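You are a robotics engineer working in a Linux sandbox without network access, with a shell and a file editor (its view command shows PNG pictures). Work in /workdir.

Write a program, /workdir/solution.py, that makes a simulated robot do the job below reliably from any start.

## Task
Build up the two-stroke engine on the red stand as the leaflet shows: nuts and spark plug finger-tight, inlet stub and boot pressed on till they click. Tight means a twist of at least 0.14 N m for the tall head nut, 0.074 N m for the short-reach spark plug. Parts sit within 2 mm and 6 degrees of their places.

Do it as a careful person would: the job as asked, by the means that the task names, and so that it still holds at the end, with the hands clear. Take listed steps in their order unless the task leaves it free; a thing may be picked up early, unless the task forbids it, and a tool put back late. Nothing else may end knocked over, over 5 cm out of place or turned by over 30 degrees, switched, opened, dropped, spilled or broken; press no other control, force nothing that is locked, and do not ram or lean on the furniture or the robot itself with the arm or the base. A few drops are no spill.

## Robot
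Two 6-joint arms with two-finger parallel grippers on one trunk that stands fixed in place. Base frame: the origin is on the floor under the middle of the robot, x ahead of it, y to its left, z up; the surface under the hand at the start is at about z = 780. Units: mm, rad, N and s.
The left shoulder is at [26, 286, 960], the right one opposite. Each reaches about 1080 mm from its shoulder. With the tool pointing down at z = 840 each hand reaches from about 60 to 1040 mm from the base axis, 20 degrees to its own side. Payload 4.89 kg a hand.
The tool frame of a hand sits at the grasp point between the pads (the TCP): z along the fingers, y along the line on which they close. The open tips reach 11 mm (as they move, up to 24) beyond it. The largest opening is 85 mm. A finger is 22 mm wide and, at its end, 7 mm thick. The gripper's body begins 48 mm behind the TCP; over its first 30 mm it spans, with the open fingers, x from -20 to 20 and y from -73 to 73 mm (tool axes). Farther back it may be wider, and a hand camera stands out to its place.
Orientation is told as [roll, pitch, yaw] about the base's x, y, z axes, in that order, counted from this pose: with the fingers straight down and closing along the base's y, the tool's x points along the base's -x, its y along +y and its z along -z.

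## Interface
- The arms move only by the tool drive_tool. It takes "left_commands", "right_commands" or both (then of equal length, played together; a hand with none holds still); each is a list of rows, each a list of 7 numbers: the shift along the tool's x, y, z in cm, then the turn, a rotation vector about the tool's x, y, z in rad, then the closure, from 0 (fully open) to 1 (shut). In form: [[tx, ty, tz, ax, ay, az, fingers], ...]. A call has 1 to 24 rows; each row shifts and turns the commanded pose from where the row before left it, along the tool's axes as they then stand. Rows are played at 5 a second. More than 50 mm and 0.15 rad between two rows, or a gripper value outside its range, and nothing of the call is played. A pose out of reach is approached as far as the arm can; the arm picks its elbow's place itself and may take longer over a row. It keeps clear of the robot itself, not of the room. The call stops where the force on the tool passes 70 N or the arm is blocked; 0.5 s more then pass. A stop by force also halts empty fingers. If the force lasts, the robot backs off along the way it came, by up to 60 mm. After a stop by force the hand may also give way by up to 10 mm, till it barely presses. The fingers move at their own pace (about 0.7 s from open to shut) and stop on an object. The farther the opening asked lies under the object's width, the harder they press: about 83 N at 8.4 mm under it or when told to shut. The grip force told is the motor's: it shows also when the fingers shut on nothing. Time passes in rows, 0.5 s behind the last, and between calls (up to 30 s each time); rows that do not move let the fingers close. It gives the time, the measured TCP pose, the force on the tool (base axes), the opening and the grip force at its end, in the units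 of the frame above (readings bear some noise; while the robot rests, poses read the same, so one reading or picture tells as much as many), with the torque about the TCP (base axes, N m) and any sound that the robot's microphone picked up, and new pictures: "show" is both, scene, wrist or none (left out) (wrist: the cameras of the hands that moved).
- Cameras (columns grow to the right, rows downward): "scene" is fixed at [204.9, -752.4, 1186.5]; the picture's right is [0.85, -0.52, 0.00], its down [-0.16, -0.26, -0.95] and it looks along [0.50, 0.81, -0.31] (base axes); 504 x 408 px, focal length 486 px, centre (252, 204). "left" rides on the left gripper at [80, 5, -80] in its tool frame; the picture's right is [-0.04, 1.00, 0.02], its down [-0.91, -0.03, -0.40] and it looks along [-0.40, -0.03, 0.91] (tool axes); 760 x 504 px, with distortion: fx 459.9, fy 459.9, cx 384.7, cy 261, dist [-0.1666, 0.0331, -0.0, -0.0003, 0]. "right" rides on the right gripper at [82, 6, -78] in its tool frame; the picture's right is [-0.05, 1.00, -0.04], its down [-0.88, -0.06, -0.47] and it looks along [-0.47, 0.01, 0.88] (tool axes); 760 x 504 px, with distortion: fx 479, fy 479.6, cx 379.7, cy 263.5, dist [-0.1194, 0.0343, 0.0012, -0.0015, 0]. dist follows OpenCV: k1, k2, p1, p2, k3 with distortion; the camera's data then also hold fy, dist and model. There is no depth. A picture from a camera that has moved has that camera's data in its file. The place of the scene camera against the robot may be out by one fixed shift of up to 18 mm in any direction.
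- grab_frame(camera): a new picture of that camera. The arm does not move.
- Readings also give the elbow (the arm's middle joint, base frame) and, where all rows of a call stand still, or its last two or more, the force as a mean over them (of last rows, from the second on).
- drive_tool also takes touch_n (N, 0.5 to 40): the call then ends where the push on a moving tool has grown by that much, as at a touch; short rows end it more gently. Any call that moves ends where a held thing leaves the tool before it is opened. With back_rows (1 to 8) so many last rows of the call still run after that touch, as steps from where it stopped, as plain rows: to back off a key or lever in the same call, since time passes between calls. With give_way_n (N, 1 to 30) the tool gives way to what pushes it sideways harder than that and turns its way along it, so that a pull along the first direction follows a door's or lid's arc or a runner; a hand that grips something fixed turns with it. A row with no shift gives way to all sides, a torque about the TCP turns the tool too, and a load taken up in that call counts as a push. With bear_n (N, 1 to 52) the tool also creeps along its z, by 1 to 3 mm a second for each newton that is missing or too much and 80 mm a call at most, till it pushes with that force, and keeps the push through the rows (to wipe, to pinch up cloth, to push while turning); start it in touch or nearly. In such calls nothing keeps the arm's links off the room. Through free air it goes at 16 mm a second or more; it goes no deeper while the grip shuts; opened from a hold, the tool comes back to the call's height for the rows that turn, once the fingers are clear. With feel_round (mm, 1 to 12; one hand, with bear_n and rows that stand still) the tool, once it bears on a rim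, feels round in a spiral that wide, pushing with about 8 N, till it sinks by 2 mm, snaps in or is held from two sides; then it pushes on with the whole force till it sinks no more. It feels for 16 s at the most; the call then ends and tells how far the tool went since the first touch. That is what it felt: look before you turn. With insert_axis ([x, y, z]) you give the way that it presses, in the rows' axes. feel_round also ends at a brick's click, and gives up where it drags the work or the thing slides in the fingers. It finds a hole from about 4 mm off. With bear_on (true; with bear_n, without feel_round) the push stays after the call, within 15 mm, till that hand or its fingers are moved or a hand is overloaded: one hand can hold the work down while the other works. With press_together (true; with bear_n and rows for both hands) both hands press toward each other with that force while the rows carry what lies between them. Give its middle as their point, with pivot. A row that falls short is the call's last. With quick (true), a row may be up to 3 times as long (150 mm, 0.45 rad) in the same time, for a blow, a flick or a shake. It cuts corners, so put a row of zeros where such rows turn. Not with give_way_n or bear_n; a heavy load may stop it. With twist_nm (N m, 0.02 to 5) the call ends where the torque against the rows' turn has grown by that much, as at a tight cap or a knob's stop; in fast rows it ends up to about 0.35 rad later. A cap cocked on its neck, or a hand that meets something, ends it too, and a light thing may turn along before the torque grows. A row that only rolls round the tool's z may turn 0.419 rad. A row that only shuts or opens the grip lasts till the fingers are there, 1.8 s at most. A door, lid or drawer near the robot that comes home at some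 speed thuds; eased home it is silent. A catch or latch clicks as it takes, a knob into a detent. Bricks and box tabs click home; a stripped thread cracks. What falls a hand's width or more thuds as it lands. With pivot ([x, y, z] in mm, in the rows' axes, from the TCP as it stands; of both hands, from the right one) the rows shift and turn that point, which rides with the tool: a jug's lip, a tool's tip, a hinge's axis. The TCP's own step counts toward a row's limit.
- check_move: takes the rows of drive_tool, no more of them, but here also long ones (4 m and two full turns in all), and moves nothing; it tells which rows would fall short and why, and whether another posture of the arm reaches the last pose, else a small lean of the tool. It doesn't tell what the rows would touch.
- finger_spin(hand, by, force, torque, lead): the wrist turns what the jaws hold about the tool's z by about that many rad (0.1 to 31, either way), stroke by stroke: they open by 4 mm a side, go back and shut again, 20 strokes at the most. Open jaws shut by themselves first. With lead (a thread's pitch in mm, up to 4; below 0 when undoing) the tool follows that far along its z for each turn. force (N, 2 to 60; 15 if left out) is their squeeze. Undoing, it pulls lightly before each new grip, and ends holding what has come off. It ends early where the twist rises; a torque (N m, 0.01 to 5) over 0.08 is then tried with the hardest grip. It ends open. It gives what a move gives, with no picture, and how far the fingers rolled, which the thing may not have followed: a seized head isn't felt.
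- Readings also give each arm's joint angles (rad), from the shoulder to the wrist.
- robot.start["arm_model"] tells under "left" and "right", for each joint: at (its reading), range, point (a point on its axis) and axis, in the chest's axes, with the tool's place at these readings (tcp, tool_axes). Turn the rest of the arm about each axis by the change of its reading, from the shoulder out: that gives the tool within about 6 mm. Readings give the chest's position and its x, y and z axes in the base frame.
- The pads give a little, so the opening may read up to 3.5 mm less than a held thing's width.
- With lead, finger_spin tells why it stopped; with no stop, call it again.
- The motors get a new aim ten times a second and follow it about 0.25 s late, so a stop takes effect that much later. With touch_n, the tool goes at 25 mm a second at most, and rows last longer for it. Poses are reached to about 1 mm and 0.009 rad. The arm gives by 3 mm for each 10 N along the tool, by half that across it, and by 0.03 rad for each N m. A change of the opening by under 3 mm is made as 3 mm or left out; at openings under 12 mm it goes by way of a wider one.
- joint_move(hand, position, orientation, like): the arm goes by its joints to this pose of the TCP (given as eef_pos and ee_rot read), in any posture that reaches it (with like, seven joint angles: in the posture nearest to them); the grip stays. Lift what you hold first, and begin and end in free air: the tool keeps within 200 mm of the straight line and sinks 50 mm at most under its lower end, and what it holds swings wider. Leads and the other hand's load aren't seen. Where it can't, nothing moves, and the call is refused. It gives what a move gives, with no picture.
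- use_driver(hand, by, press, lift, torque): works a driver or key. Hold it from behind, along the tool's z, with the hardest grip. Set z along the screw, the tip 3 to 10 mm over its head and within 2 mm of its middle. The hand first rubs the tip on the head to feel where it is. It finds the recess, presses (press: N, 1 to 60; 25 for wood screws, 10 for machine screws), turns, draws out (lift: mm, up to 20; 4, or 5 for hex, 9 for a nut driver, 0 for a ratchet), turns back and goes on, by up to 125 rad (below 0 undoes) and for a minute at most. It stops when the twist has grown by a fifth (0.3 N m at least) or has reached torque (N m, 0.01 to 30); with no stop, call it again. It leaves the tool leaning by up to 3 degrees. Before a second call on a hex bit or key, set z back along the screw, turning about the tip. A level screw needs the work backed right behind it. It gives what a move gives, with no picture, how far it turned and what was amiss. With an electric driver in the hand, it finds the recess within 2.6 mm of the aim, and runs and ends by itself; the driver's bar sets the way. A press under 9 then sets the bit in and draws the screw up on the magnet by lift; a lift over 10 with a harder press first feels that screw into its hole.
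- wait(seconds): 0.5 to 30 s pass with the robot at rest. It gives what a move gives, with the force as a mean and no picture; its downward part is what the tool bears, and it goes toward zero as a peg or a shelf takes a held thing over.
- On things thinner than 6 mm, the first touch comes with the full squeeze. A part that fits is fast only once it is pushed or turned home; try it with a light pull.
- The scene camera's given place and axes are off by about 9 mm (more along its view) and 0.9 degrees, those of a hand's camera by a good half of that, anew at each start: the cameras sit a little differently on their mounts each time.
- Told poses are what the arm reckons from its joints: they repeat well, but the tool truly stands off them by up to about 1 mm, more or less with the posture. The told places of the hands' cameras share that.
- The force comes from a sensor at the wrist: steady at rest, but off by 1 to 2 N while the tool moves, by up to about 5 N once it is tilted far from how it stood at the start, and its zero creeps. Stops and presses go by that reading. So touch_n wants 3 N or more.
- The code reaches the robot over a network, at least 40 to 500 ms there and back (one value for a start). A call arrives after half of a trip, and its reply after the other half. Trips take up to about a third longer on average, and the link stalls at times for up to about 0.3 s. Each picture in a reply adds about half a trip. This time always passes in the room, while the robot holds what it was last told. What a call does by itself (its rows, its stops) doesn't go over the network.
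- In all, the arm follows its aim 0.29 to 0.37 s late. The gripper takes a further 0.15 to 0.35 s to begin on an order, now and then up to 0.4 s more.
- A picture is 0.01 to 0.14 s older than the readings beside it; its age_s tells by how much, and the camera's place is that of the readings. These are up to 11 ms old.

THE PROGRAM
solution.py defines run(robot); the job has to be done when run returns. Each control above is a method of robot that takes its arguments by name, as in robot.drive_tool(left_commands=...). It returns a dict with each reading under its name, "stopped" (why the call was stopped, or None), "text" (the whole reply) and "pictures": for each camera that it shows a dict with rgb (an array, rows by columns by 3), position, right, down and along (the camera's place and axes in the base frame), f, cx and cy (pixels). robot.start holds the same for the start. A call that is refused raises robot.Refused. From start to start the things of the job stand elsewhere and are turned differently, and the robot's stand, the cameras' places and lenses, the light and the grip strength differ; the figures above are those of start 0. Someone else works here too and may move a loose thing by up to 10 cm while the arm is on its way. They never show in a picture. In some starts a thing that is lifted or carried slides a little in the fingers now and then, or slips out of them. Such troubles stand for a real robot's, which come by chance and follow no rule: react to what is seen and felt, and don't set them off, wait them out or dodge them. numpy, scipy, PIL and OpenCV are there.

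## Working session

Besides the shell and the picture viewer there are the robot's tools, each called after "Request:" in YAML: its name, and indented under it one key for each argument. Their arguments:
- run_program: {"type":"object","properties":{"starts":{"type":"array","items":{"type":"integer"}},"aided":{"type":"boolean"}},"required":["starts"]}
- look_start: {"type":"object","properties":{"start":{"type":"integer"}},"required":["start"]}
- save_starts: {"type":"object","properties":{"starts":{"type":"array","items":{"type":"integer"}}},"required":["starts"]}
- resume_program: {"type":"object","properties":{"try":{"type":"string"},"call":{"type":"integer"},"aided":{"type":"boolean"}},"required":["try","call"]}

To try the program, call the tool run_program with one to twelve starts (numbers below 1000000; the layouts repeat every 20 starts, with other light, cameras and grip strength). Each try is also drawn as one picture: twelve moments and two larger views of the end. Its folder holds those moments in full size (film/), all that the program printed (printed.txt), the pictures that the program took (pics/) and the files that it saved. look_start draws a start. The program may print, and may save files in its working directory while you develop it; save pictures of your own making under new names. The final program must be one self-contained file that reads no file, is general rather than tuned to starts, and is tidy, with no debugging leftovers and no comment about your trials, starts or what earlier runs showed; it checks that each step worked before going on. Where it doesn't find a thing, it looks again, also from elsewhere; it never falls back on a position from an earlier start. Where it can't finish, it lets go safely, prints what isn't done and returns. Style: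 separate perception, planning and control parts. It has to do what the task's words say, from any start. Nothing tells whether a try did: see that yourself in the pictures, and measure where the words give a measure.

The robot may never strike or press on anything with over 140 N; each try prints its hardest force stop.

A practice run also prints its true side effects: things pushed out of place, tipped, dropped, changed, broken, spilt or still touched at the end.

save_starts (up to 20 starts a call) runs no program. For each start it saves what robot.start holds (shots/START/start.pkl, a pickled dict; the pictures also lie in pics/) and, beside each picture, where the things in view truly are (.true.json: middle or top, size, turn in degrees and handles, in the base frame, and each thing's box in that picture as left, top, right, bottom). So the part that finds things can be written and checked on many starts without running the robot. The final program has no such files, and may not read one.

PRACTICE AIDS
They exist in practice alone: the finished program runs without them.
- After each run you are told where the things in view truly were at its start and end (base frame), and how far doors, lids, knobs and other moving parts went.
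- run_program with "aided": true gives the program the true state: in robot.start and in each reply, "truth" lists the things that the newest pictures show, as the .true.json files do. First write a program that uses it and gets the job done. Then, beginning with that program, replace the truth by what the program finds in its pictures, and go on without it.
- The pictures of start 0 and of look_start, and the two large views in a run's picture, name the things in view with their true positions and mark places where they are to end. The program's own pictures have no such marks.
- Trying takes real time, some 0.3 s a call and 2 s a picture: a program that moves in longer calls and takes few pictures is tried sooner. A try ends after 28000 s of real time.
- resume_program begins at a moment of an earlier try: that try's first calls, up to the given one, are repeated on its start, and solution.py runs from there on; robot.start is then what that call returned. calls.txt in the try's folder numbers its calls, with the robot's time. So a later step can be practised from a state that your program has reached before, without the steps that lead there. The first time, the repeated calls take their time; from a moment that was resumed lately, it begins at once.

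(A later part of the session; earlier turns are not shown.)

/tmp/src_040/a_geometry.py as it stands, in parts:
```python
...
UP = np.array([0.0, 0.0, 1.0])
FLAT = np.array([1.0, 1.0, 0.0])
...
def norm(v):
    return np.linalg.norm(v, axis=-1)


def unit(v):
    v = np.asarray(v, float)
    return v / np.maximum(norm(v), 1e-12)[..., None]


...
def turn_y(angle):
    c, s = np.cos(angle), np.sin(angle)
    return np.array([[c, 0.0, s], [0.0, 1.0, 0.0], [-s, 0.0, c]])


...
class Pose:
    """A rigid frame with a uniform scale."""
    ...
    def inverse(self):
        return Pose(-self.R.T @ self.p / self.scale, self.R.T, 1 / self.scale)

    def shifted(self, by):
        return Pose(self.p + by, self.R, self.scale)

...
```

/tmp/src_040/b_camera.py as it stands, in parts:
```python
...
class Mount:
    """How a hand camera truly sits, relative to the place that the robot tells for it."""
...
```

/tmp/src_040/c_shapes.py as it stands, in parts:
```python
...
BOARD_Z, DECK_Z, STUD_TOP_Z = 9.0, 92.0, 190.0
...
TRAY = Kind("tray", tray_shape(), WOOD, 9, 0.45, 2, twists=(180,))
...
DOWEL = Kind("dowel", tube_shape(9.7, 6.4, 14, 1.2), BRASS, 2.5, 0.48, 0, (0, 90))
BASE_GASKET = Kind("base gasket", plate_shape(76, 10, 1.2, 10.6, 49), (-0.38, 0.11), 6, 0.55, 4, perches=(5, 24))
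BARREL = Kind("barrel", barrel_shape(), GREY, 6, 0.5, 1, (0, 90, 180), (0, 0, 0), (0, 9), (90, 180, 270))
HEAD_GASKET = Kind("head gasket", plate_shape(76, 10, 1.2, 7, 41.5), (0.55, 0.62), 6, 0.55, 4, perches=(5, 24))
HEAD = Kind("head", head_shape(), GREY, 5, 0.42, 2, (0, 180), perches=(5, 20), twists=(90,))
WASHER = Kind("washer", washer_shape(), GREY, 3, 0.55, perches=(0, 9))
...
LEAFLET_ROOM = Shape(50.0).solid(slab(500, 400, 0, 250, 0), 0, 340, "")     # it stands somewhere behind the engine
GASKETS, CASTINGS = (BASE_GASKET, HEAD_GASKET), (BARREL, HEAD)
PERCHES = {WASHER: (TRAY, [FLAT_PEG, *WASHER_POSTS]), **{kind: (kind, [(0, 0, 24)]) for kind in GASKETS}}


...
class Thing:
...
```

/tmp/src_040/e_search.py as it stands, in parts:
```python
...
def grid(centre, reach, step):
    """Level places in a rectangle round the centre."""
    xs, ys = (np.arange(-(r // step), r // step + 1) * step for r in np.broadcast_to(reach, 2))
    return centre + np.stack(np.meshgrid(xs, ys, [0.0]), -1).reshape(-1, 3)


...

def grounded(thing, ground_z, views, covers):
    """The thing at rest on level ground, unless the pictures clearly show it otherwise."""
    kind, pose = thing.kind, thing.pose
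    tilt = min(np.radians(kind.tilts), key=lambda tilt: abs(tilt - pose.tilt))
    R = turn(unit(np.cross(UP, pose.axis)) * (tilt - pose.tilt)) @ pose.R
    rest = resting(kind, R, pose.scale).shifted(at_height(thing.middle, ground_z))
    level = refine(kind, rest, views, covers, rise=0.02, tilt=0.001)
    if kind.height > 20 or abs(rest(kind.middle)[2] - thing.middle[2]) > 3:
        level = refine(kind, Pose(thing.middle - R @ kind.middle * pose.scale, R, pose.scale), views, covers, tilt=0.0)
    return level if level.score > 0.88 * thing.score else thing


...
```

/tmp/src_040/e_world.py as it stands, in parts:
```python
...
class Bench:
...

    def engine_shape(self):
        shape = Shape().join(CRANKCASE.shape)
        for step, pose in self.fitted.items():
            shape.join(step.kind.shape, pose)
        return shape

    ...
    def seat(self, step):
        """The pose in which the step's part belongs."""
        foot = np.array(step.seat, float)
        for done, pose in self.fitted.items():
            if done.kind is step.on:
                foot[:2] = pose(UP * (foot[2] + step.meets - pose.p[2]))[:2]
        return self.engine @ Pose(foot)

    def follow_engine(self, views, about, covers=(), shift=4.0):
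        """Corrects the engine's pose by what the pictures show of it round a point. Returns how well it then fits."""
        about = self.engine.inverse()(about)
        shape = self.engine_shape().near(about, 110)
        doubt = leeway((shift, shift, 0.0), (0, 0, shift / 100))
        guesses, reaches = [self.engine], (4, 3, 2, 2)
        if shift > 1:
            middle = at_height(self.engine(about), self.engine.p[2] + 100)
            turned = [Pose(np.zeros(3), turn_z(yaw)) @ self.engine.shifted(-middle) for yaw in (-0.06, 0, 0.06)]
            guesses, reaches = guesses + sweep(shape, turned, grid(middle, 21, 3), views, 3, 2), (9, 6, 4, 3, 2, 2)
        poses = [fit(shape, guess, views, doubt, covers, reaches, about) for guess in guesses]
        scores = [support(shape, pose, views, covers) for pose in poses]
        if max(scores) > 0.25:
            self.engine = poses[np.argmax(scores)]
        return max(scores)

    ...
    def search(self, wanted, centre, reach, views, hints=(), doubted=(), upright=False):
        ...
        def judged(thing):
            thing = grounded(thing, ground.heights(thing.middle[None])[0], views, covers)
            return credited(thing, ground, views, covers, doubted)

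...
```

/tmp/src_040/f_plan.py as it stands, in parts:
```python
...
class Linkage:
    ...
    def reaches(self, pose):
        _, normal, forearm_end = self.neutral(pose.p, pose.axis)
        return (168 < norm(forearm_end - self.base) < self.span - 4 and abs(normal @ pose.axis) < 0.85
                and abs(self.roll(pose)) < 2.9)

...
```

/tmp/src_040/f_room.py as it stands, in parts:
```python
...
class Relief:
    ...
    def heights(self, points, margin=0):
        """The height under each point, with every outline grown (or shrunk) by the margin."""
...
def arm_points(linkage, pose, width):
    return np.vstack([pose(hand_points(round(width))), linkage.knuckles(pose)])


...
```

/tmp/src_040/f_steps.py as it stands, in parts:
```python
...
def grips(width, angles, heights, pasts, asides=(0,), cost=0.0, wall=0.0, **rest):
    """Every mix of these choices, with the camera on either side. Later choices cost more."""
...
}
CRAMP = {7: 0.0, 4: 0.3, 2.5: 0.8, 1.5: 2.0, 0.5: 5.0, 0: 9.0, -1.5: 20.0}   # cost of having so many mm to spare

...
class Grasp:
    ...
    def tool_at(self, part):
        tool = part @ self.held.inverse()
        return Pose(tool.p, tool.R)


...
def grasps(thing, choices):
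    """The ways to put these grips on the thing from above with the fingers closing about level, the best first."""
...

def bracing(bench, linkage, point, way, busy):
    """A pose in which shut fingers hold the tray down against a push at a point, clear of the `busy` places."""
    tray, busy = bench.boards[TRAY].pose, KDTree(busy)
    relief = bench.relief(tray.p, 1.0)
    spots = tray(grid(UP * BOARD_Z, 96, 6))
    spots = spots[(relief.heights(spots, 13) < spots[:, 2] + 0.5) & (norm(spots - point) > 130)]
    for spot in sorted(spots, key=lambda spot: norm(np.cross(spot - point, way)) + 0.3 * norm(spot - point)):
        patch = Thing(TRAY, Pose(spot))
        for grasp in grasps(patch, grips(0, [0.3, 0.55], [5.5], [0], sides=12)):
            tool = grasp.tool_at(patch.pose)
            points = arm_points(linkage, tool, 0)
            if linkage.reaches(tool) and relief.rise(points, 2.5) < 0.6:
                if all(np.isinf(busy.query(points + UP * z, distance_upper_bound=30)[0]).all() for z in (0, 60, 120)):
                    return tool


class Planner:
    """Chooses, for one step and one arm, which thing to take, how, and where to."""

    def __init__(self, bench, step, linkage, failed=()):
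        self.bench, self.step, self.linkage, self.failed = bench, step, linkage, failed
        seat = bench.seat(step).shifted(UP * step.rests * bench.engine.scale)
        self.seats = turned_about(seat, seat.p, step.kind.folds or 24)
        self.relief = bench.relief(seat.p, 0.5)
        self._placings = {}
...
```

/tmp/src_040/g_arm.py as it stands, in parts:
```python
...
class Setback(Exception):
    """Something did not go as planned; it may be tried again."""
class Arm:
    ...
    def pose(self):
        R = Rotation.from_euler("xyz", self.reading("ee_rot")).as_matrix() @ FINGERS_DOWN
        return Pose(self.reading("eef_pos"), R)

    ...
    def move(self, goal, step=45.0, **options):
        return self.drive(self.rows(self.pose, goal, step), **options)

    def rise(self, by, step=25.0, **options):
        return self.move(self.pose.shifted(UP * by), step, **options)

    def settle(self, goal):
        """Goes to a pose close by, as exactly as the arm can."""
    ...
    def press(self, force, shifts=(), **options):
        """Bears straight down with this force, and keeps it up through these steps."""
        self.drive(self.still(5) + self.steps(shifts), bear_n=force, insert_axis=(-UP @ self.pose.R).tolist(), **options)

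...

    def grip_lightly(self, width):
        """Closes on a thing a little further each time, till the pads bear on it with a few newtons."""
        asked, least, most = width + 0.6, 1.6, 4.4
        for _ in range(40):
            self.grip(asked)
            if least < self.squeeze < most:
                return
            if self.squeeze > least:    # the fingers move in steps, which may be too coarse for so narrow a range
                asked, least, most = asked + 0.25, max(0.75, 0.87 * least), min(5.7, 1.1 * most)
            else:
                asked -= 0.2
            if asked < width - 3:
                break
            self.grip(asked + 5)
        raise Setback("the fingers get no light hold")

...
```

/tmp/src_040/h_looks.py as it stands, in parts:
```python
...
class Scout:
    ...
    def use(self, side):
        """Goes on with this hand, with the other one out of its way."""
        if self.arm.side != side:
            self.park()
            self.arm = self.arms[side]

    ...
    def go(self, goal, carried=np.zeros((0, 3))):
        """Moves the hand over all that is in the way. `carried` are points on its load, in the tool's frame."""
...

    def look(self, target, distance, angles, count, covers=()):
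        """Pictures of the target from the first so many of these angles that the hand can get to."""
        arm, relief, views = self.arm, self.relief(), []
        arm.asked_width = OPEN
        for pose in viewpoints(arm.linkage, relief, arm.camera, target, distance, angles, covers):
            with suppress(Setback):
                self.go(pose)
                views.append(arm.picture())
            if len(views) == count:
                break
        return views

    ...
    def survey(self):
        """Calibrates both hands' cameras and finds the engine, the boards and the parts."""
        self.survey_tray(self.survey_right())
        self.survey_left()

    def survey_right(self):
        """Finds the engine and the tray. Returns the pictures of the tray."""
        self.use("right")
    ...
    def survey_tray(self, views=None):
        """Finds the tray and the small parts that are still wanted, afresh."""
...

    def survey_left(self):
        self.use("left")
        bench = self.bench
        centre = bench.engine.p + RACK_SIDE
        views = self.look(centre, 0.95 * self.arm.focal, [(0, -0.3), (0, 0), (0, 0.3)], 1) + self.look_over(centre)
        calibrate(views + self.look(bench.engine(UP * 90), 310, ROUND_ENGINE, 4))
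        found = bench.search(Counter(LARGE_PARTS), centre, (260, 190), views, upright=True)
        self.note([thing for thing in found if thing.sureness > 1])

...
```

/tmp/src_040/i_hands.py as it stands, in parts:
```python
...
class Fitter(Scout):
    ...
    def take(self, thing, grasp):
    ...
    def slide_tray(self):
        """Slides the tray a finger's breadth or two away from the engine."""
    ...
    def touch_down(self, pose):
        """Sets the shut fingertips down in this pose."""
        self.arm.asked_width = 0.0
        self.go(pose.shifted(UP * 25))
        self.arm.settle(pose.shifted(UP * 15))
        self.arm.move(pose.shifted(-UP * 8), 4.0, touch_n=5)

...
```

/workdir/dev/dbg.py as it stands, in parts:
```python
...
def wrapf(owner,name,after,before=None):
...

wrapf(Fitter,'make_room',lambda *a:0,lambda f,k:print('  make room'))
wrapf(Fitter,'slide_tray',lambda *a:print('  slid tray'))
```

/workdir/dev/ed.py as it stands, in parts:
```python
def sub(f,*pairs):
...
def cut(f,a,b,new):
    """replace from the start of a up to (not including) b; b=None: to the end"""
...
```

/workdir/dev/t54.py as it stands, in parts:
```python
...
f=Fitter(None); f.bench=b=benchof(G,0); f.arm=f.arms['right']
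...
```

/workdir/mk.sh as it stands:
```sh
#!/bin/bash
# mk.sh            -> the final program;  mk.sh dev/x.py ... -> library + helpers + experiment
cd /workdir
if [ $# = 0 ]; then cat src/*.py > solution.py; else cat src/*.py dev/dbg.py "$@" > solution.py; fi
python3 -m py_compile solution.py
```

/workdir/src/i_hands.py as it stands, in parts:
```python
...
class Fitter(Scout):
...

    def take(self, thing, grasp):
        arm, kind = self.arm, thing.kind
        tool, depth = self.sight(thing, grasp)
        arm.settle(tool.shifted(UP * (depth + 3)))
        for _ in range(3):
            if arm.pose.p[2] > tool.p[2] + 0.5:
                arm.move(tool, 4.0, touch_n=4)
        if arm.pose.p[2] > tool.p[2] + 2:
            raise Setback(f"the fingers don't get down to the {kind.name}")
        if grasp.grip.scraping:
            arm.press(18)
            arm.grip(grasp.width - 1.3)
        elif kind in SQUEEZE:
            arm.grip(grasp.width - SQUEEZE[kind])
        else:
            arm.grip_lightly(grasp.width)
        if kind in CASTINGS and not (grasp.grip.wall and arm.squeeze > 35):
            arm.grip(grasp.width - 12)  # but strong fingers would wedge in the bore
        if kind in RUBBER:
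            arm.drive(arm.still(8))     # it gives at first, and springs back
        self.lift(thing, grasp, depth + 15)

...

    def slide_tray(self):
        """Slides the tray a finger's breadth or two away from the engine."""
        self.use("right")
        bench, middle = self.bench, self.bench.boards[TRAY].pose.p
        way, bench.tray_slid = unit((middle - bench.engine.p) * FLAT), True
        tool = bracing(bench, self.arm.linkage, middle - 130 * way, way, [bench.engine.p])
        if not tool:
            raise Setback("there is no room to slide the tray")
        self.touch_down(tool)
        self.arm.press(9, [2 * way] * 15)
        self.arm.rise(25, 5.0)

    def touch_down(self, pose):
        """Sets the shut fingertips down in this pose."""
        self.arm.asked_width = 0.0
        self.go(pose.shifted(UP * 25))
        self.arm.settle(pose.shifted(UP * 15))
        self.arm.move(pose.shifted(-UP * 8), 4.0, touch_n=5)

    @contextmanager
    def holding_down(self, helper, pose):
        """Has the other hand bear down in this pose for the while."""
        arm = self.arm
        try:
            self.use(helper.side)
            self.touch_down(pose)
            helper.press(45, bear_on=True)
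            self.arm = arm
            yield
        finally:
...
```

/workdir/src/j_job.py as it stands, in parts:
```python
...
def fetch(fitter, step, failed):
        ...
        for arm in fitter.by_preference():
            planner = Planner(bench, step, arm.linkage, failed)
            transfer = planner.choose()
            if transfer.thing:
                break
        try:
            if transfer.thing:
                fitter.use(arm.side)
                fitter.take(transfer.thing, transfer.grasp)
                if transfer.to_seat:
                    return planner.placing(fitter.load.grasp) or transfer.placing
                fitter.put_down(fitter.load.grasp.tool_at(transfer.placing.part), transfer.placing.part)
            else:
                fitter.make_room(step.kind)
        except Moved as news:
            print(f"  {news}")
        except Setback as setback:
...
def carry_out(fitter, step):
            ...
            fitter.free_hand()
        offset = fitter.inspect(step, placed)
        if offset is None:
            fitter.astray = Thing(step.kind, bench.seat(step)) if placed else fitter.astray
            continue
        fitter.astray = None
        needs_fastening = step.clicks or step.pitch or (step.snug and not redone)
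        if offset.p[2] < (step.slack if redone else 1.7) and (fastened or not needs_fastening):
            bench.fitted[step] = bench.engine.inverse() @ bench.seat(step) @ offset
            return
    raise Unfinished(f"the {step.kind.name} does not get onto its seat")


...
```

```bash
cd /workdir && python3 - <<'E'
import sys; sys.path.insert(0,'dev')
from ed import *
# bare spots on the tray
cut('src/f_steps.py','def bracing(','class Planner','''def foothold(bench, linkage, tips, cost, busy=np.zeros((1, 3))):
    """A pose that sets the shut fingertips on the bare spot of the tray that costs least, clear of the `busy` places."""
    tray, busy = bench.boards[TRAY].pose, KDTree(busy)
    relief = bench.relief(tray.p, 1.0)
    spots = tray(grid(UP * BOARD_Z, 96, 6))
    spots = spots[(relief.heights(spots, 13) < spots[:, 2] + 0.5) & np.isfinite(cost(spots))]
    for spot in spots[np.argsort(cost(spots))]:
        patch = Thing(TRAY, Pose(spot))
        for grasp in grasps(patch, tips):
            tool = grasp.tool_at(patch.pose)
            points = arm_points(linkage, tool, 0)
            if linkage.reaches(tool) and relief.rise(points, 2.5) < 0.6:
                if all(np.isinf(busy.query(points + UP * z, distance_upper_bound=30)[0]).all() for z in (0, 60, 120)):
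                    return tool


def bracing(bench, linkage, point, way, busy):
    """A pose in which shut fingers hold the tray down against a push at a point."""
    def cost(spots):
        return np.where(norm(spots - point) > 130, norm(np.cross(spots - point, way)) + 0.3 * norm(spots - point), np.inf)

    return foothold(bench, linkage, LEANING_TIPS, cost, busy)


''')
sub('src/f_steps.py','''CRAMP = {''','''FLAT_TIPS, LEANING_TIPS = grips(0, [0], [0], [0], sides=12), grips(0, [0.3, 0.55], [5.5], [0], sides=12)
CRAMP = {''')
cut('src/i_hands.py','    def slide_tray(self):','    @contextmanager','''    def slide_tray(self):
        """Slides the tray a finger's breadth or two away from the engine."""
        self.use("right")
        bench = self.bench
        way, bench.tray_slid = unit((bench.boards[TRAY].pose.p - bench.engine.p) * FLAT), True
        self.touch_tray(LEANING_TIPS)
        self.arm.press(9, [2 * way] * 15)
        self.arm.rise(25, 5.0)

''')
sub('src/h_looks.py','''    def look(self, target''','''    def touch_down(self, pose):
        """Sets the shut fingertips down in this pose."""
        self.arm.asked_width = 0.0
        self.go(pose.shifted(UP * 25))
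        self.arm.settle(pose.shifted(UP * 15))
        self.arm.move(pose.shifted(-UP * 8), 4.0, touch_n=5)

    def touch_tray(self, tips):
        """Sets the shut fingertips down near the tray's middle. Returns by how much it lies higher than it looked."""
        middle = self.bench.boards[TRAY].pose.p
        tool = foothold(self.bench, self.arm.linkage, tips, lambda spots: norm(spots - middle))
        if not tool:
            raise Setback("there is no room for the fingers on the tray")
        self.touch_down(tool)
        return self.arm.pose.p[2] - tool.p[2]

    def look(self, target''','''        self.survey_tray(self.survey_right())
        self.survey_left()
''','''        self.survey_tray(self.survey_right())
        with suppress(Setback):
            self.feel_height()
        self.survey_left()
''','''    def survey_left(self):''','''    def feel_height(self):
        """Sets all heights right by touch; pictures leave a millimetre or two of doubt how far back the camera sits."""
        arm, error = self.arm, self.touch_tray(FLAT_TIPS)
        arm.rise(25, 8.0)
        if abs(error) < 3.5:
            arm.mount.error = arm.mount.error.shifted(-UP * error @ arm.camera.R)
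            self.bench.shift(UP * error)

    def survey_left(self):''')
sub('src/e_world.py','''    def engine_shape(self):''','''    def shift(self, by):
        self.engine = self.engine.shifted(by)
        for thing in [*self.boards.values(), *self.loose]:
            thing.pose = thing.pose.shifted(by)

    def engine_shape(self):''','''thing = grounded(thing, ground''','''thing = grounded(top_up(thing), ground''')
sub('src/e_search.py','''def grounded(''','''def top_up(thing):
    """The thing; if its two ends are alike, the upper one counts as its top."""
    if thing.kind in REVERSIBLE and thing.pose.tilt > 1.7:
        return replace(thing, pose=thing.pose @ Pose(UP * thing.kind.height, turn_y(np.pi)))
    return thing


def grounded(''')
sub('src/c_shapes.py','''GASKETS, CASTINGS = (BASE_GASKET, HEAD_GASKET), (BARREL, HEAD)
''','''GASKETS, CASTINGS = (BASE_GASKET, HEAD_GASKET), (BARREL, HEAD)
REVERSIBLE = (DOWEL, WASHER, *GASKETS)
''')
sub('src/j_job.py','bench.seat(step) @ offset\n','bench.seat(step) @ replace(offset, p=offset.p * FLAT)\n','fitter.take(transfer.thing, transfer.grasp)','fitter.take(transfer.thing, transfer.grasp, firmer=len(failed) % 3 == 2)')
sub('src/i_hands.py','def take(self, thing, grasp):','def take(self, thing, grasp, firmer):','arm.grip_lightly(grasp.width)','arm.grip_lightly(grasp.width, *((4.2, 6.0) if firmer else (1.6, 4.4)))')
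sub('src/g_arm.py','''    def grip_lightly(self, width):
        """Closes on a thing a little further each time, till the pads bear on it with a few newtons."""
        asked, least, most = width + 0.6, 1.6, 4.4
''','''    def grip_lightly(self, width, least, most):
        """Closes on a thing a little further each time, till the pads bear on it with about so many newtons."""
        asked, limit = width + 0.6, 1.3 * most
''','min(5.7, 1.1 * most)','min(limit, 1.1 * most)')
sub('dev/dbg.py',"wrapf(Fitter,'make_room'","wrapf(Scout,'touch_tray',lambda r,*a:print('  cal touch %.2f'%r))\nwrapf(Fitter,'make_room'")
E
grep -n "take(\|grip_lightly\|bracing" dev/x3.py src/*.py; ./mk.sh dev/x2.py; cat >> dev/t54.py <<'E'
z=b.engine.p[2]; e=f.arm.mount=Mount(); f.touch_tray=lambda t,o=f.touch_tray:o(t)+9.5; f.feel_height(); print(b.engine.p[2]-z,f.arm.pose.R@f.arm.camera.R@e.error.p,f.arm.pose.axis,b.boards[TRAY].pose.inverse()(f.arm.pose.p))
E
cd dev; python3 t54.py
```

```text
src/f_steps.py:257:def bracing(bench, linkage, point, way, busy):
src/g_arm.py:120:    def grip_lightly(self, width, least, most):
src/i_hands.py:78:    def take(self, thing, grasp, firmer):
src/i_hands.py:93:            arm.grip_lightly(grasp.width, *((4.2, 6.0) if firmer else (1.6, 4.4)))
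src/i_hands.py:144:        brace = bracing(bench, helper.linkage, place, way, np.vstack([arm_points(arm.linkage, p, opening) for p in poses]))
src/j_job.py:18:                fitter.take(transfer.thing, transfer.grasp, firmer=len(failed) % 3 == 2)
[ 543.78 -177.51  794.32] True [ 543.96 -176.73  794.18] 4
[array([517.59, -91.54, 793.93]), array([ 586.01, -215.74,  793.88]), array([ 615.6 , -216.93,  793.9 ])] 2
21.1487641612747 [641.79 -86.84 848.03]
1 False 13
1 True 2
8.20207644424556e-14
1.5000000000004547 [ 0.  -0.   1.5] [-0.  0. -1.] [ 0.    0.   46.23]
```

```bash
cd /workdir && python3 - <<'E'
import sys; sys.path.insert(0,'dev')
from ed import *
sub('src/j_job.py','''            bench.fitted[step] = bench.engine.inverse() @ bench.seat(step) @ replace(offset, p=offset.p * FLAT)
            return
''','''            return bench.note_fitted(step, offset)
''')
sub('src/e_world.py','''    def follow_engine(self''','''    def note_fitted(self, step, offset):
        """Adds the step's part to the engine. A rigid part that is home has its height from its seat, not from pictures."""
        offset = offset if step.kind in GASKETS else replace(offset, p=offset.p * FLAT)
        self.fitted[step] = self.engine.inverse() @ self.seat(step) @ offset

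    def follow_engine(self''')
E
./mk.sh dev/x2.py; cd dev; python3 t41.py $(cd ../runs; ls -d 040_*)
```

```text
(no output)
```

View /workdir/v/a.png

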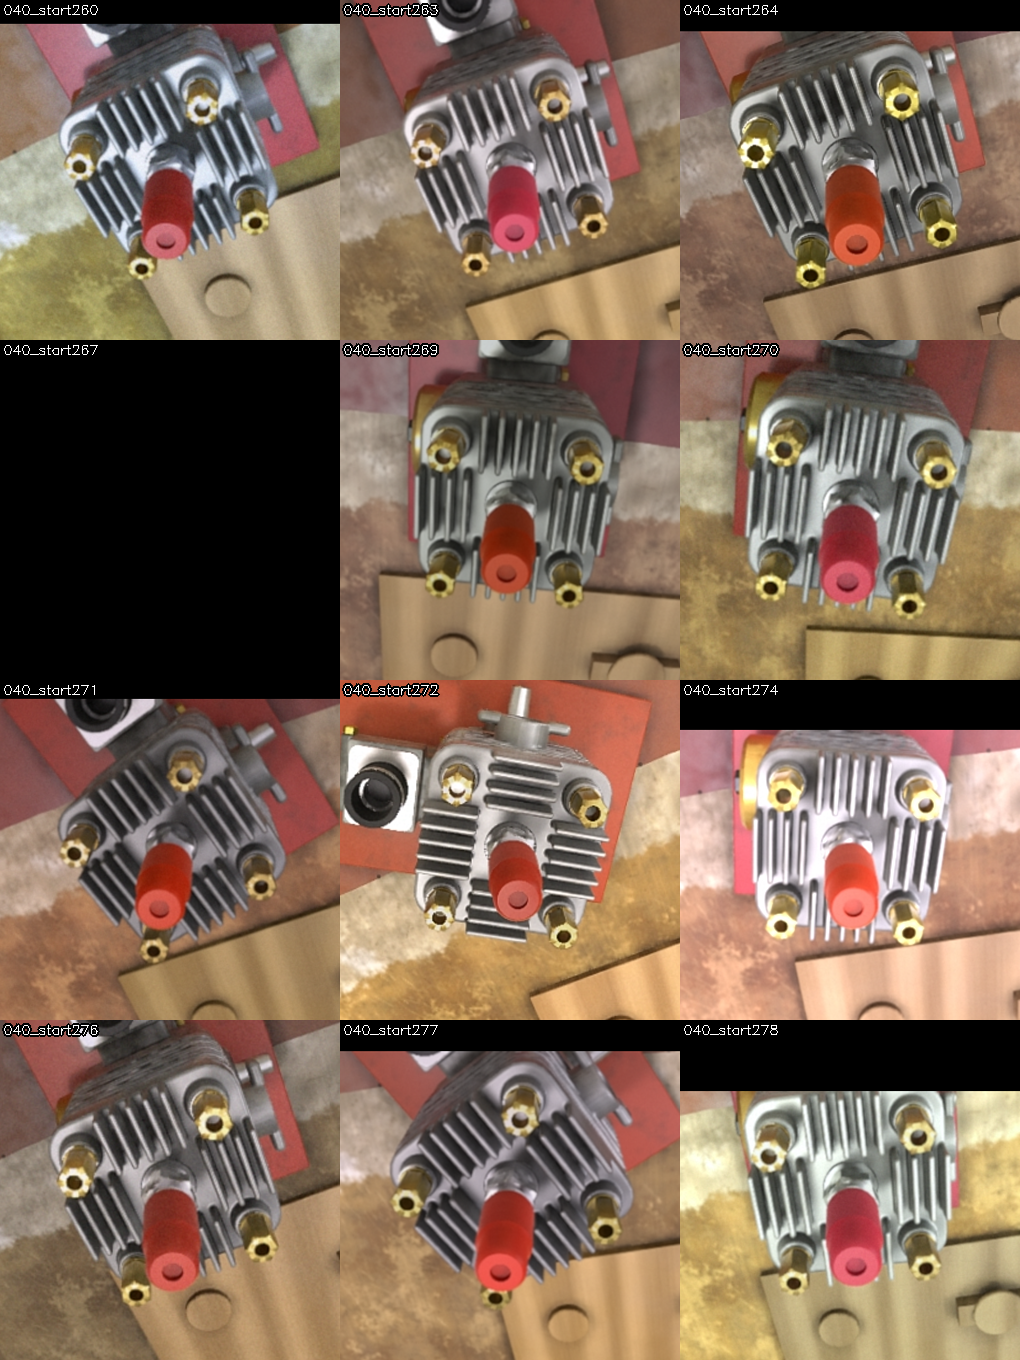

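```bash
cd /workdir; cat dev/x3.py
```

```text
# experiment: forced drops; the nuts are put on but not run down
STOP_AT=99
PDROP=(.5,.4,.4,.4,.25,.12,.25,.15,.2,.2,.2,.2,.35,.35,.35,.35,.5,.5)
def true(n): print('    TRUE',[(t['name'][:4],t['centre'],t['foot_top_z']) for t in STATE.get('truth') or [] if t['name'].startswith(n)])
DROP={}
_drv=Arm.drive
def drive(a,rows,**k):
    f=STATE['f']; st=STATE.get('step')
    if f.load and not k and len(rows)>8 and DROP.get(st) and max(norm(np.array(rows)[:,:3]))>1.2:
        n=int(DROP.pop(st)*len(rows)); rows=[list(r) for r in rows[:n+3]]
        for r in rows[n:]: r[6]=max(0,1-(f.load.grasp.width+5)/85)
        _drv(a,rows); _drv(a,a.still(4)); print('  FORCED DROP',f.load.thing.kind.name,a.pose.p.round(),'engine',f.bench.engine.inverse()(a.pose.p).round()); a.emptied=True
        return 'the held thing left the tool'
    return _drv(a,rows,**k)
Arm.drive=drive
_co=carry_out
TN={REED:'reed',STUB:'rubb',DOWEL:'holl',BASE_GASKET:'gree',BARREL:'finn',HEAD_GASKET:'copp',HEAD:'cyli',WASHER:'head w',NUT:'tall',PLUG:'shor',BOOT:'spar'}
def carry_out(f,st):
    try: _co(f,st)
    except Unfinished as e:
        if 'dev stop' in str(e) or st.kind in (BARREL,HEAD,PLUG): true(TN[st.kind]); raise
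        print('  GIVEN UP',e); true(TN[st.kind]); f.free_hand(); f.astray=None
_haunts=Scout.haunts; Scout.haunts=lambda s,k:_haunts(s,k)[:5]
_screw=Fitter.screw_home; Fitter.screw_home=lambda f,st,h:None if st.kind is NUT else _screw(f,st,h)
_insp=Scout.inspect
def inspect(f,st,e):
    o=_insp(f,st,e)
    return replace(o,p=at_height(o.p,0)) if o is not None and st.kind is NUT else o
Scout.inspect=inspect
_main=_run
def _run(robot):
    rng=np.random.default_rng(int(sum(robot.start["left_eef_pos"])*10))
    for k,p in enumerate(PDROP):
        if rng.random()<p: DROP[k]=rng.uniform(.15,.9)
    return _main(robot)
```

```bash
cd /workdir; sed -i 's/^PDROP=.*/PDROP=(.4,.4,.3,.3,.5,.2,.4,.3,.12,.12,.12,.12,.35,.35,.35,.35,.3,.5)/' dev/x3.py; ./mk.sh dev/x2.py dev/x3.py; rm -rf /tmp/src_041; cp -r src /tmp/src_041
```

```text
(no output)
```

Request:
run_program:
  starts: [280,281,282,283,285,286,287,288,291,293,295,299]
  aided: true

```text
start 280: the program ran to its end; ended at 1882 s after 966 calls; force stops 0; side effects: none; picture: runs/041_start280/film.png
truly, at the start (base frame, mm): reed valve block middle [718.0, -296.0, 807.0], turned 49.0 degrees; green base gasket middle [505.0, 196.0, 805.0], turned -84.0 degrees; finned cylinder barrel middle [694.0, 203.0, 827.0], turned 115.0 degrees; copper head gasket middle [492.0, 323.0, 805.0], turned -73.0 degrees; cylinder head middle [610.0, 332.0, 812.0], turned -160.0 degrees; hollow dowel middle [523.0, -208.0, 795.0], turned -127.0 degrees; head washer middle [541.0, -138.0, 798.0], turned 108.0 degrees; hollow dowel middle [731.0, -113.0, 795.0], turned -176.0 degrees; head washer middle [544.0, -180.0, 798.0], turned 67.0 degrees; head washer middle [547.0, -222.0, 798.0], turned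 98.0 degrees; head washer middle [550.0, -262.0, 798.0], turned 91.0 degrees; rubber inlet stub middle [614.0, -338.0, 795.0], turned 27.0 degrees; tall head nut middle [665.0, -314.0, 795.0], turned -86.0 degrees; tall head nut middle [603.0, -120.0, 795.0], turned -83.0 degrees; tall head nut middle [744.0, -240.0, 795.0], turned 144.0 degrees; tall head nut middle [675.0, -180.0, 795.0], turned 0.0 degrees
truly, at the end (base frame, mm): reed valve block middle [648.0, -35.0, 851.0], turned 98.0 degrees; finned cylinder barrel middle [631.0, 33.0, 893.0], turned -82.0 degrees; cylinder head middle [637.0, 34.0, 943.0], turned 98.0 degrees; rubber inlet stub middle [648.0, -35.0, 874.0], turned 39.0 degrees; tall head nut middle [608.0, 56.0, 964.0], turned 117.0 degrees; tall head nut middle [615.0, 4.0, 964.0], turned -143.0 degrees; tall head nut middle [667.0, 12.0, 964.0], turned 174.0 degrees; tall head nut middle [660.0, 64.0, 964.0], turned -127.0 degrees; spark plug boot middle [637.0, 34.0, 986.0], turned -149.0 degrees
                                                                                                                                                                                                                                                                                                                                                                                                                                                                                                                                                                                                                                                                                                                                                                                                                                                                                                                                                                                                                                                                                                                                                                                                                                                                                                                                                                                                   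                                                                                                                                                                                                                                                                                                                                                                                                                                                                                                                                                                                                                                                                                                                                                                                                                                                                                                                                                                                                                                                                                                                                                                         
END real 3533 step 17

start 281: the program ran to its end; ended at 2087 s after 1020 calls; force stops 0; side effects: none; picture: runs/041_start281/film.png
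truly, at the start (base frame, mm): reed valve block middle [552.0, -225.0, 811.0], turned -59.0 degrees; green base gasket middle [341.0, 286.0, 807.0], turned -82.0 degrees; finned cylinder barrel middle [517.0, 318.0, 830.0], turned -86.0 degrees; copper head gasket middle [325.0, 398.0, 806.0], turned -84.0 degrees; cylinder head middle [452.0, 417.0, 813.0], turned -82.0 degrees; hollow dowel middle [403.0, -214.0, 799.0], turned -170.0 degrees; head washer middle [373.0, -40.0, 802.0], turned -101.0 degrees; hollow dowel middle [399.0, -118.0, 799.0], turned -106.0 degrees; head washer middle [370.0, -82.0, 802.0], turned -79.0 degrees; head washer middle [368.0, -123.0, 802.0], turned -89.0 degrees; head washer middle [366.0, -164.0, 802.0], turned -75.0 degrees; rubber inlet stub middle [353.0, -56.0, 807.0], turned 102.0 degrees; tall head nut middle [505.0, -254.0, 790.0], turned 133.0 degrees; tall head nut middle [436.0, -203.0, 799.0], turned 41.0 degrees; tall head nut middle [336.0, -272.0, 790.0], turned -50.0 degrees; tall head nut middle [500.0, -108.0, 799.0], turned -163.0 degrees
truly, at the end (base frame, mm): reed valve block middle [486.0, 78.0, 855.0], turned 94.0 degrees; finned cylinder barrel middle [475.0, 147.0, 897.0], turned -86.0 degrees; cylinder head middle [481.0, 147.0, 946.0], turned 94.0 degrees; rubber inlet stub middle [486.0, 78.0, 878.0], turned 142.0 degrees; tall head nut middle [457.0, 119.0, 969.0], turned -70.0 degrees; tall head nut middle [505.0, 175.0, 969.0], turned 63.0 degrees; tall head nut middle [453.0, 172.0, 969.0], turned -131.0 degrees; tall head nut middle [509.0, 123.0, 969.0], turned -148.0 degrees; short-reach spark plug middle [481.0, 147.0, 965.0], turned -18.0 degrees; spark plug boot middle [481.0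, 147.0, 990.0], turned 147.0 degrees
                                                                                                                                                                                                                                                                                                                                                                                                                                                                                                                                                                                                                                                                                                                                                                                                                                                                                                                                                                                                                                                                                                                                                                                                                                                                                                                                                                                                                                                                                                                                                                                                                                                                                                                                                                                                                                                                                                                                                                                                                                                                                                                                                                                                                                                                                                                                                                                                                                                          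                                                                                                                  
END real 3893 step 17

start 282: the program ran to its end; ended at 1584 s after 785 calls; force stops 0; side effects: none; picture: runs/041_start282/film.png
truly, at the start (base frame, mm): reed valve block middle [485.0, -211.0, 817.0], turned -2.0 degrees; green base gasket middle [404.0, 149.0, 809.0], turned -88.0 degrees; finned cylinder barrel middle [543.0, 155.0, 837.0], turned -88.0 degrees; copper head gasket middle [399.0, 279.0, 809.0], turned -58.0 degrees; cylinder head middle [553.0, 284.0, 817.0], turned -125.0 degrees; hollow dowel middle [504.0, -393.0, 803.0], turned 127.0 degrees; head washer middle [395.0, -225.0, 806.0], turned 78.0 degrees; hollow dowel middle [584.0, -401.0, 803.0], turned -56.0 degrees; head washer middle [399.0, -272.0, 806.0], turned -63.0 degrees; head washer middle [403.0, -318.0, 806.0], turned -92.0 degrees; rubber inlet stub middle [457.0, -403.0, 813.0], turned -166.0 degrees; tall head nut middle [538.0, -300.0, 803.0], turned 18.0 degrees; tall head nut middle [385.0, -318.0, 803.0], turned 58.0 degrees; tall head nut middle [549.0, -370.0, 803.0], turned -113.0 degrees; tall head nut middle [535.0, -207.0, 803.0], turned -91.0 degrees; short-reach spark plug middle [600.0, -329.0, 807.0], turned -102.0 degrees
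truly, at the end (base frame, mm): reed valve block middle [475.0, -122.0, 866.0], turned 93.0 degrees; finned cylinder barrel middle [464.0, -43.0, 914.0], turned -87.0 degrees; cylinder head middle [471.0, -43.0, 970.0], turned 93.0 degrees; head washer middle [443.0, -74.0, 978.0], turned 103.0 degrees; head washer middle [503.0, -71.0, 978.0], turned -48.0 degrees; head washer middle [499.0, -11.0, 978.0], turned -46.0 degrees; head washer middle [440.0, -15.0, 978.0], turned -30.0 degrees; rubber inlet stub middle [475.0, -122.0, 893.0], turned -72.0 degrees; tall head nut middle [440.0, -14.0, 997.0], turned -118.0 degrees; tall head nut middle [500.0, -11.0, 997.0], turned -115.0 degrees; tall head nut middle [442.0, -74.0, 997.0], turned -180.0 degrees; tall head nut middle [502.0, -71.0, 997.0], turned -139.0 degrees; short-reach spark plug middle [471.0, -43.0, 991.0], turned 171.0 degrees; spark plug boot middle [471.0, -43.0, 1020.0], turned 92.0 degrees
                                                                                                                                                                                                                                                                                                                                                                                                                                                                                                                                                                                                                                                                                                                                                                                                                                                                                                                                                                                                                                                                                                                                                                                                                                                                                                                                                                                                                                                                          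                                                                                                                                                                                                                                                                                                                                                                                                                                                                                                                                                                                                                                                                                                                                                                                                                                                                                                                                                                                                                                                                                                  
END real 3124 step 17

start 283: the program ran to its end; ended at 1756 s after 811 calls; force stops 0; side effects: none; picture: runs/041_start283/film.png
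truly, at the start (base frame, mm): reed valve block middle [726.0, -139.0, 791.0], turned 133.0 degrees; green base gasket middle [596.0, 234.0, 795.0], turned -93.0 degrees; finned cylinder barrel middle [775.0, 235.0, 818.0], turned -143.0 degrees; copper head gasket middle [604.0, 350.0, 795.0], turned -89.0 degrees; cylinder head middle [736.0, 358.0, 802.0], turned -81.0 degrees; hollow dowel middle [764.0, -299.0, 787.0], turned 176.0 degrees; head washer middle [548.0, -185.0, 790.0], turned -74.0 degrees; hollow dowel middle [575.0, -180.0, 787.0], turned -83.0 degrees; head washer middle [548.0, -227.0, 790.0], turned 96.0 degrees; head washer middle [548.0, -268.0, 790.0], turned 87.0 degrees; head washer middle [548.0, -309.0, 790.0], turned 113.0 degrees; rubber inlet stub middle [722.0, -290.0, 796.0], turned 72.0 degrees; tall head nut middle [685.0, -362.0, 787.0], turned 113.0 degrees; tall head nut middle [500.0, -352.0, 778.0], turned -19.0 degrees; tall head nut middle [670.0, -260.0, 787.0], turned 77.0 degrees; tall head nut middle [525.0, -202.0, 787.0], turned 48.0 degrees
truly, at the end (base frame, mm): reed valve block middle [681.0, -53.0, 843.0], turned 88.0 degrees; finned cylinder barrel middle [677.0, 16.0, 885.0], turned -92.0 degrees; cylinder head middle [683.0, 15.0, 934.0], turned 88.0 degrees; head washer middle [709.0, -12.0, 941.0], turned -62.0 degrees; head washer middle [656.0, -10.0, 941.0], turned 120.0 degrees; rubber inlet stub middle [681.0, -53.0, 867.0], turned 143.0 degrees; tall head nut middle [709.0, -11.0, 956.0], turned -127.0 degrees; tall head nut middle [656.0, -9.0, 956.0], turned 73.0 degrees; tall head nut middle [658.0, 43.0, 956.0], turned -120.0 degrees; tall head nut middle [711.0, 41.0, 956.0], turned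 177.0 degrees; short-reach spark plug middle [695.0, 19.0, 955.0], turned 146.0 degrees; spark plug boot middle [614.0, -269.0, 791.0], turned 175.0 degrees
                                                                                                                                                                                                                                                                                                                                                                                                                                                                                                                                                                                                                                                                                                                                                                                                                                                                                                                                                                                                                                                                                                                                                                                                                                                                                                                                                                                                                                                                                                                                                                                                                                                                                                                                                                                                                                                                                                                                                                                                                                                                                                                                                                                                                                                                                                                                  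                                                                                                                                                                                                               
END real 3121 step 16 the spark plug is not found

start 285: the program ran to its end; ended at 3279 s after 1422 calls; force stops 0; side effects: te washer3 on the floor; picture: runs/041_start285/film.png
truly, at the start (base frame, mm): reed valve block middle [601.0, -326.0, 814.0], turned 4.0 degrees; green base gasket middle [606.0, 187.0, 812.0], turned -101.0 degrees; finned cylinder barrel middle [790.0, 98.0, 833.0], turned -31.0 degrees; copper head gasket middle [631.0, 315.0, 811.0], turned 68.0 degrees; cylinder head middle [755.0, 293.0, 818.0], turned 22.0 degrees; hollow dowel middle [642.0, -355.0, 801.0], turned -168.0 degrees; head washer middle [529.0, -201.0, 804.0], turned 87.0 degrees; hollow dowel middle [606.0, -383.0, 801.0], turned 178.0 degrees; head washer middle [516.0, -240.0, 804.0], turned -112.0 degrees; head washer middle [504.0, -279.0, 804.0], turned 66.0 degrees; head washer middle [491.0, -319.0, 804.0], turned 88.0 degrees; rubber inlet stub middle [643.0, -248.0, 810.0], turned -64.0 degrees; tall head nut middle [485.0, -150.0, 793.0], turned -117.0 degrees; tall head nut middle [708.0, -414.0, 793.0], turned -24.0 degrees; tall head nut middle [715.0, -364.0, 796.0], turned -70.0 degrees; tall head nut middle [482.0, -362.0, 801.0], turned 95.0 degrees
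truly, at the end (base frame, mm): reed valve block middle [657.0, -122.0, 857.0], turned -103.0 degrees; finned cylinder barrel middle [667.0, -53.0, 899.0], turned -102.0 degrees; cylinder head middle [673.0, -54.0, 948.0], turned -102.0 degrees; head washer middle [653.0, -23.0, 954.0], turned -155.0 degrees; head washer middle [693.0, -86.0, 954.0], turned 129.0 degrees; rubber inlet stub middle [657.0, -122.0, 880.0], turned 43.0 degrees; tall head nut middle [653.0, -23.0, 969.0], turned -162.0 degrees; tall head nut middle [704.0, -34.0, 969.0], turned 111.0 degrees; tall head nut middle [692.0, -86.0, 969.0], turned 152.0 degrees; tall head nut middle [641.0, -74.0, 969.0], turned -27.0 degrees; short-reach spark plug middle [673.0, -54.0, 966.0], turned 176.0 degrees; spark plug boot middle [673.0, -54.0, 991.0], turned -170.0 degrees
                                                                                                                                                                                                                                                                                                                                                                                                                                                                                                                                                                                                                                                                                                                                                                                                                                                                                                                                                                                                                                                                                                                                                                                                                                                                                                                                                                                                                                                                                                                                                                                                       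                                                                                                                                                                                                                                                                                                                                                                                                                                                                                                                                                                                                                                                                                                                                                                                                                                                                                                                                              
END real 5410 step 17 the washer is not found

start 286: the program ran to its end; ended at 2167 s after 904 calls; force stops 0; side effects: none; picture: runs/041_start286/film.png
truly, at the start (base frame, mm): reed valve block middle [563.0, -161.0, 804.0], turned 179.0 degrees; green base gasket middle [413.0, 226.0, 801.0], turned -100.0 degrees; finned cylinder barrel middle [562.0, 153.0, 823.0], turned -168.0 degrees; copper head gasket middle [433.0, 342.0, 801.0], turned 64.0 degrees; cylinder head middle [552.0, 333.0, 808.0], turned 141.0 degrees; hollow dowel middle [478.0, -267.0, 791.0], turned 82.0 degrees; head washer middle [377.0, -158.0, 794.0], turned -109.0 degrees; hollow dowel middle [358.0, -318.0, 791.0], turned -57.0 degrees; head washer middle [371.0, -198.0, 794.0], turned 73.0 degrees; head washer middle [365.0, -240.0, 794.0], turned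 72.0 degrees; head washer middle [359.0, -281.0, 794.0], turned -88.0 degrees; rubber inlet stub middle [527.0, -234.0, 800.0], turned 32.0 degrees; tall head nut middle [419.0, -245.0, 791.0], turned 110.0 degrees; tall head nut middle [441.0, -302.0, 791.0], turned -38.0 degrees; tall head nut middle [530.0, -361.0, 791.0], turned -7.0 degrees; tall head nut middle [484.0, -208.0, 791.0], turned -73.0 degrees
truly, at the end (base frame, mm): reed valve block middle [494.0, -61.0, 847.0], turned -97.0 degrees; finned cylinder barrel middle [496.0, 8.0, 889.0], turned -97.0 degrees; cylinder head middle [502.0, 7.0, 938.0], turned 83.0 degrees; rubber inlet stub middle [500.0, -63.0, 875.0], turned 43.0 degrees; tall head nut middle [473.0, -15.0, 960.0], turned -154.0 degrees; tall head nut middle [480.0, 37.0, 960.0], turned -111.0 degrees; tall head nut middle [532.0, 30.0, 960.0], turned -38.0 degrees; tall head nut middle [525.0, -22.0, 960.0], turned -116.0 degrees; short-reach spark plug middle [502.0, 7.0, 957.0], turned -140.0 degrees; spark plug boot middle [502.0, 7.0, 982.0], turned -144.0 degrees
                                                                                                                                                                                                                                                                                                                                                                                                                                                                                                                                                                                                                                                                                                                                                                                                                                                                                                                                                                                                                                                                                                                                                                                                                                                                                                                     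                                                                                                                                                                                                                                                                                                                                                                                                                                                                                                                                                                                                                                                                                                                                                                                                                                                                                                                                                                                                                                                                                                                                                                                                                            
END real 3715 step 17 the inlet stub is not found

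start 287: the program ran to its end; ended at 3011 s after 1251 calls; force stops 0; side effects: te nut2 on the floor; picture: runs/041_start287/film.png
truly, at the start (base frame, mm): reed valve block middle [600.0, -295.0, 804.0], turned -78.0 degrees; green base gasket middle [580.0, 264.0, 806.0], turned -93.0 degrees; finned cylinder barrel middle [766.0, 281.0, 831.0], turned 125.0 degrees; copper head gasket middle [585.0, 384.0, 806.0], turned -81.0 degrees; cylinder head middle [713.0, 393.0, 814.0], turned 59.0 degrees; hollow dowel middle [634.0, -216.0, 800.0], turned -31.0 degrees; head washer middle [546.0, -74.0, 803.0], turned -101.0 degrees; hollow dowel middle [568.0, -120.0, 800.0], turned 0.0 degrees; head washer middle [541.0, -117.0, 803.0], turned -79.0 degrees; head washer middle [535.0, -159.0, 803.0], turned -112.0 degrees; head washer middle [529.0, -202.0, 803.0], turned -93.0 degrees; rubber inlet stub middle [668.0, -204.0, 809.0], turned -165.0 degrees; tall head nut middle [671.0, -152.0, 800.0], turned -69.0 degrees; tall head nut middle [585.0, -89.0, 800.0], turned -38.0 degrees; tall head nut middle [509.0, -197.0, 800.0], turned -35.0 degrees; tall head nut middle [730.0, -270.0, 800.0], turned 95.0 degrees
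truly, at the end (base frame, mm): reed valve block middle [667.0, 9.0, 858.0], turned -93.0 degrees; finned cylinder barrel middle [664.0, 81.0, 901.0], turned -93.0 degrees; cylinder head middle [671.0, 81.0, 953.0], turned -92.0 degrees; rubber inlet stub middle [667.0, 9.0, 882.0], turned -96.0 degrees; tall head nut middle [642.0, 55.0, 975.0], turned -62.0 degrees; tall head nut middle [644.0, 109.0, 975.0], turned -124.0 degrees; tall head nut middle [696.0, 52.0, 975.0], turned 125.0 degrees; short-reach spark plug middle [671.0, 81.0, 972.0], turned -93.0 degrees; spark plug boot middle [671.0, 81.0, 998.0], turned 107.0 degrees
                                                                                                                                                                                                                                                                                                                                                                                                                                                                                                                                                                                                                                                                                                                                                                                                                                                                                                                                                                                                                                                                                                                                                                                                                                                                                                                                                                                                                                                                                                                                                                                                                                                                                                                                                                                                                         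                                                                                                                                                                                                                                                                                                                                                                                                                                                                                                                                                                                                                                                                                                                               
END real 5474 step 17 the nut is not found

start 288: the program ran to its end; ended at 1941 s after 772 calls; force stops 0; side effects: none; picture: runs/041_start288/film.png
truly, at the start (base frame, mm): reed valve block middle [618.0, -159.0, 803.0], turned -12.0 degrees; green base gasket middle [448.0, 185.0, 797.0], turned -79.0 degrees; finned cylinder barrel middle [639.0, 250.0, 824.0], turned 106.0 degrees; copper head gasket middle [424.0, 314.0, 797.0], turned -88.0 degrees; cylinder head middle [552.0, 342.0, 805.0], turned 170.0 degrees; hollow dowel middle [534.0, -162.0, 789.0], turned 67.0 degrees; head washer middle [495.0, -204.0, 792.0], turned -69.0 degrees; hollow dowel middle [571.0, -209.0, 789.0], turned -52.0 degrees; head washer middle [506.0, -250.0, 792.0], turned 112.0 degrees; head washer middle [517.0, -295.0, 792.0], turned 97.0 degrees; head washer middle [529.0, -342.0, 792.0], turned -52.0 degrees; rubber inlet stub middle [759.0, -328.0, 799.0], turned -152.0 degrees; tall head nut middle [565.0, -376.0, 789.0], turned 34.0 degrees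; tall head nut middle [692.0, -348.0, 789.0], turned 8.0 degrees; tall head nut middle [601.0, -268.0, 789.0], turned -169.0 degrees; tall head nut middle [748.0, -252.0, 789.0], turned -60.0 degrees
truly, at the end (base frame, mm): reed valve block middle [612.0, -75.0, 852.0], turned 104.0 degrees; green base gasket middle [552.0, 25.0, 855.0], turned -30.0 degrees; finned cylinder barrel middle [639.0, 249.0, 824.0], turned 108.0 degrees; copper head gasket middle [424.0, 314.0, 797.0], turned -88.0 degrees; cylinder head middle [552.0, 343.0, 805.0], turned 170.0 degrees; hollow dowel middle [556.0, 23.0, 872.0], turned 61.0 degrees; head washer middle [495.0, -204.0, 792.0], turned -69.0 degrees; hollow dowel middle [629.0, -21.0, 872.0], turned 3.0 degrees; head washer middle [506.0, -250.0, 792.0], turned 112.0 degrees; head washer middle [517.0, -295.0, 792.0], turned 97.0 degrees; head washer middle [529.0, -342.0, 792.0], turned -52.0 degrees; rubber inlet stub middle [612.0, -75.0, 879.0], turned -66.0 degrees; tall head nut middle [569.0, -380.0, 789.0], turned -41.0 degrees; tall head nut middle [693.0, -354.0, 789.0], turned -73.0 degrees; tall head nut middle [601.0, -272.0, 789.0], turned -90.0 degrees; tall head nut middle [754.0, -250.0, 789.0], turned 15.0 degrees
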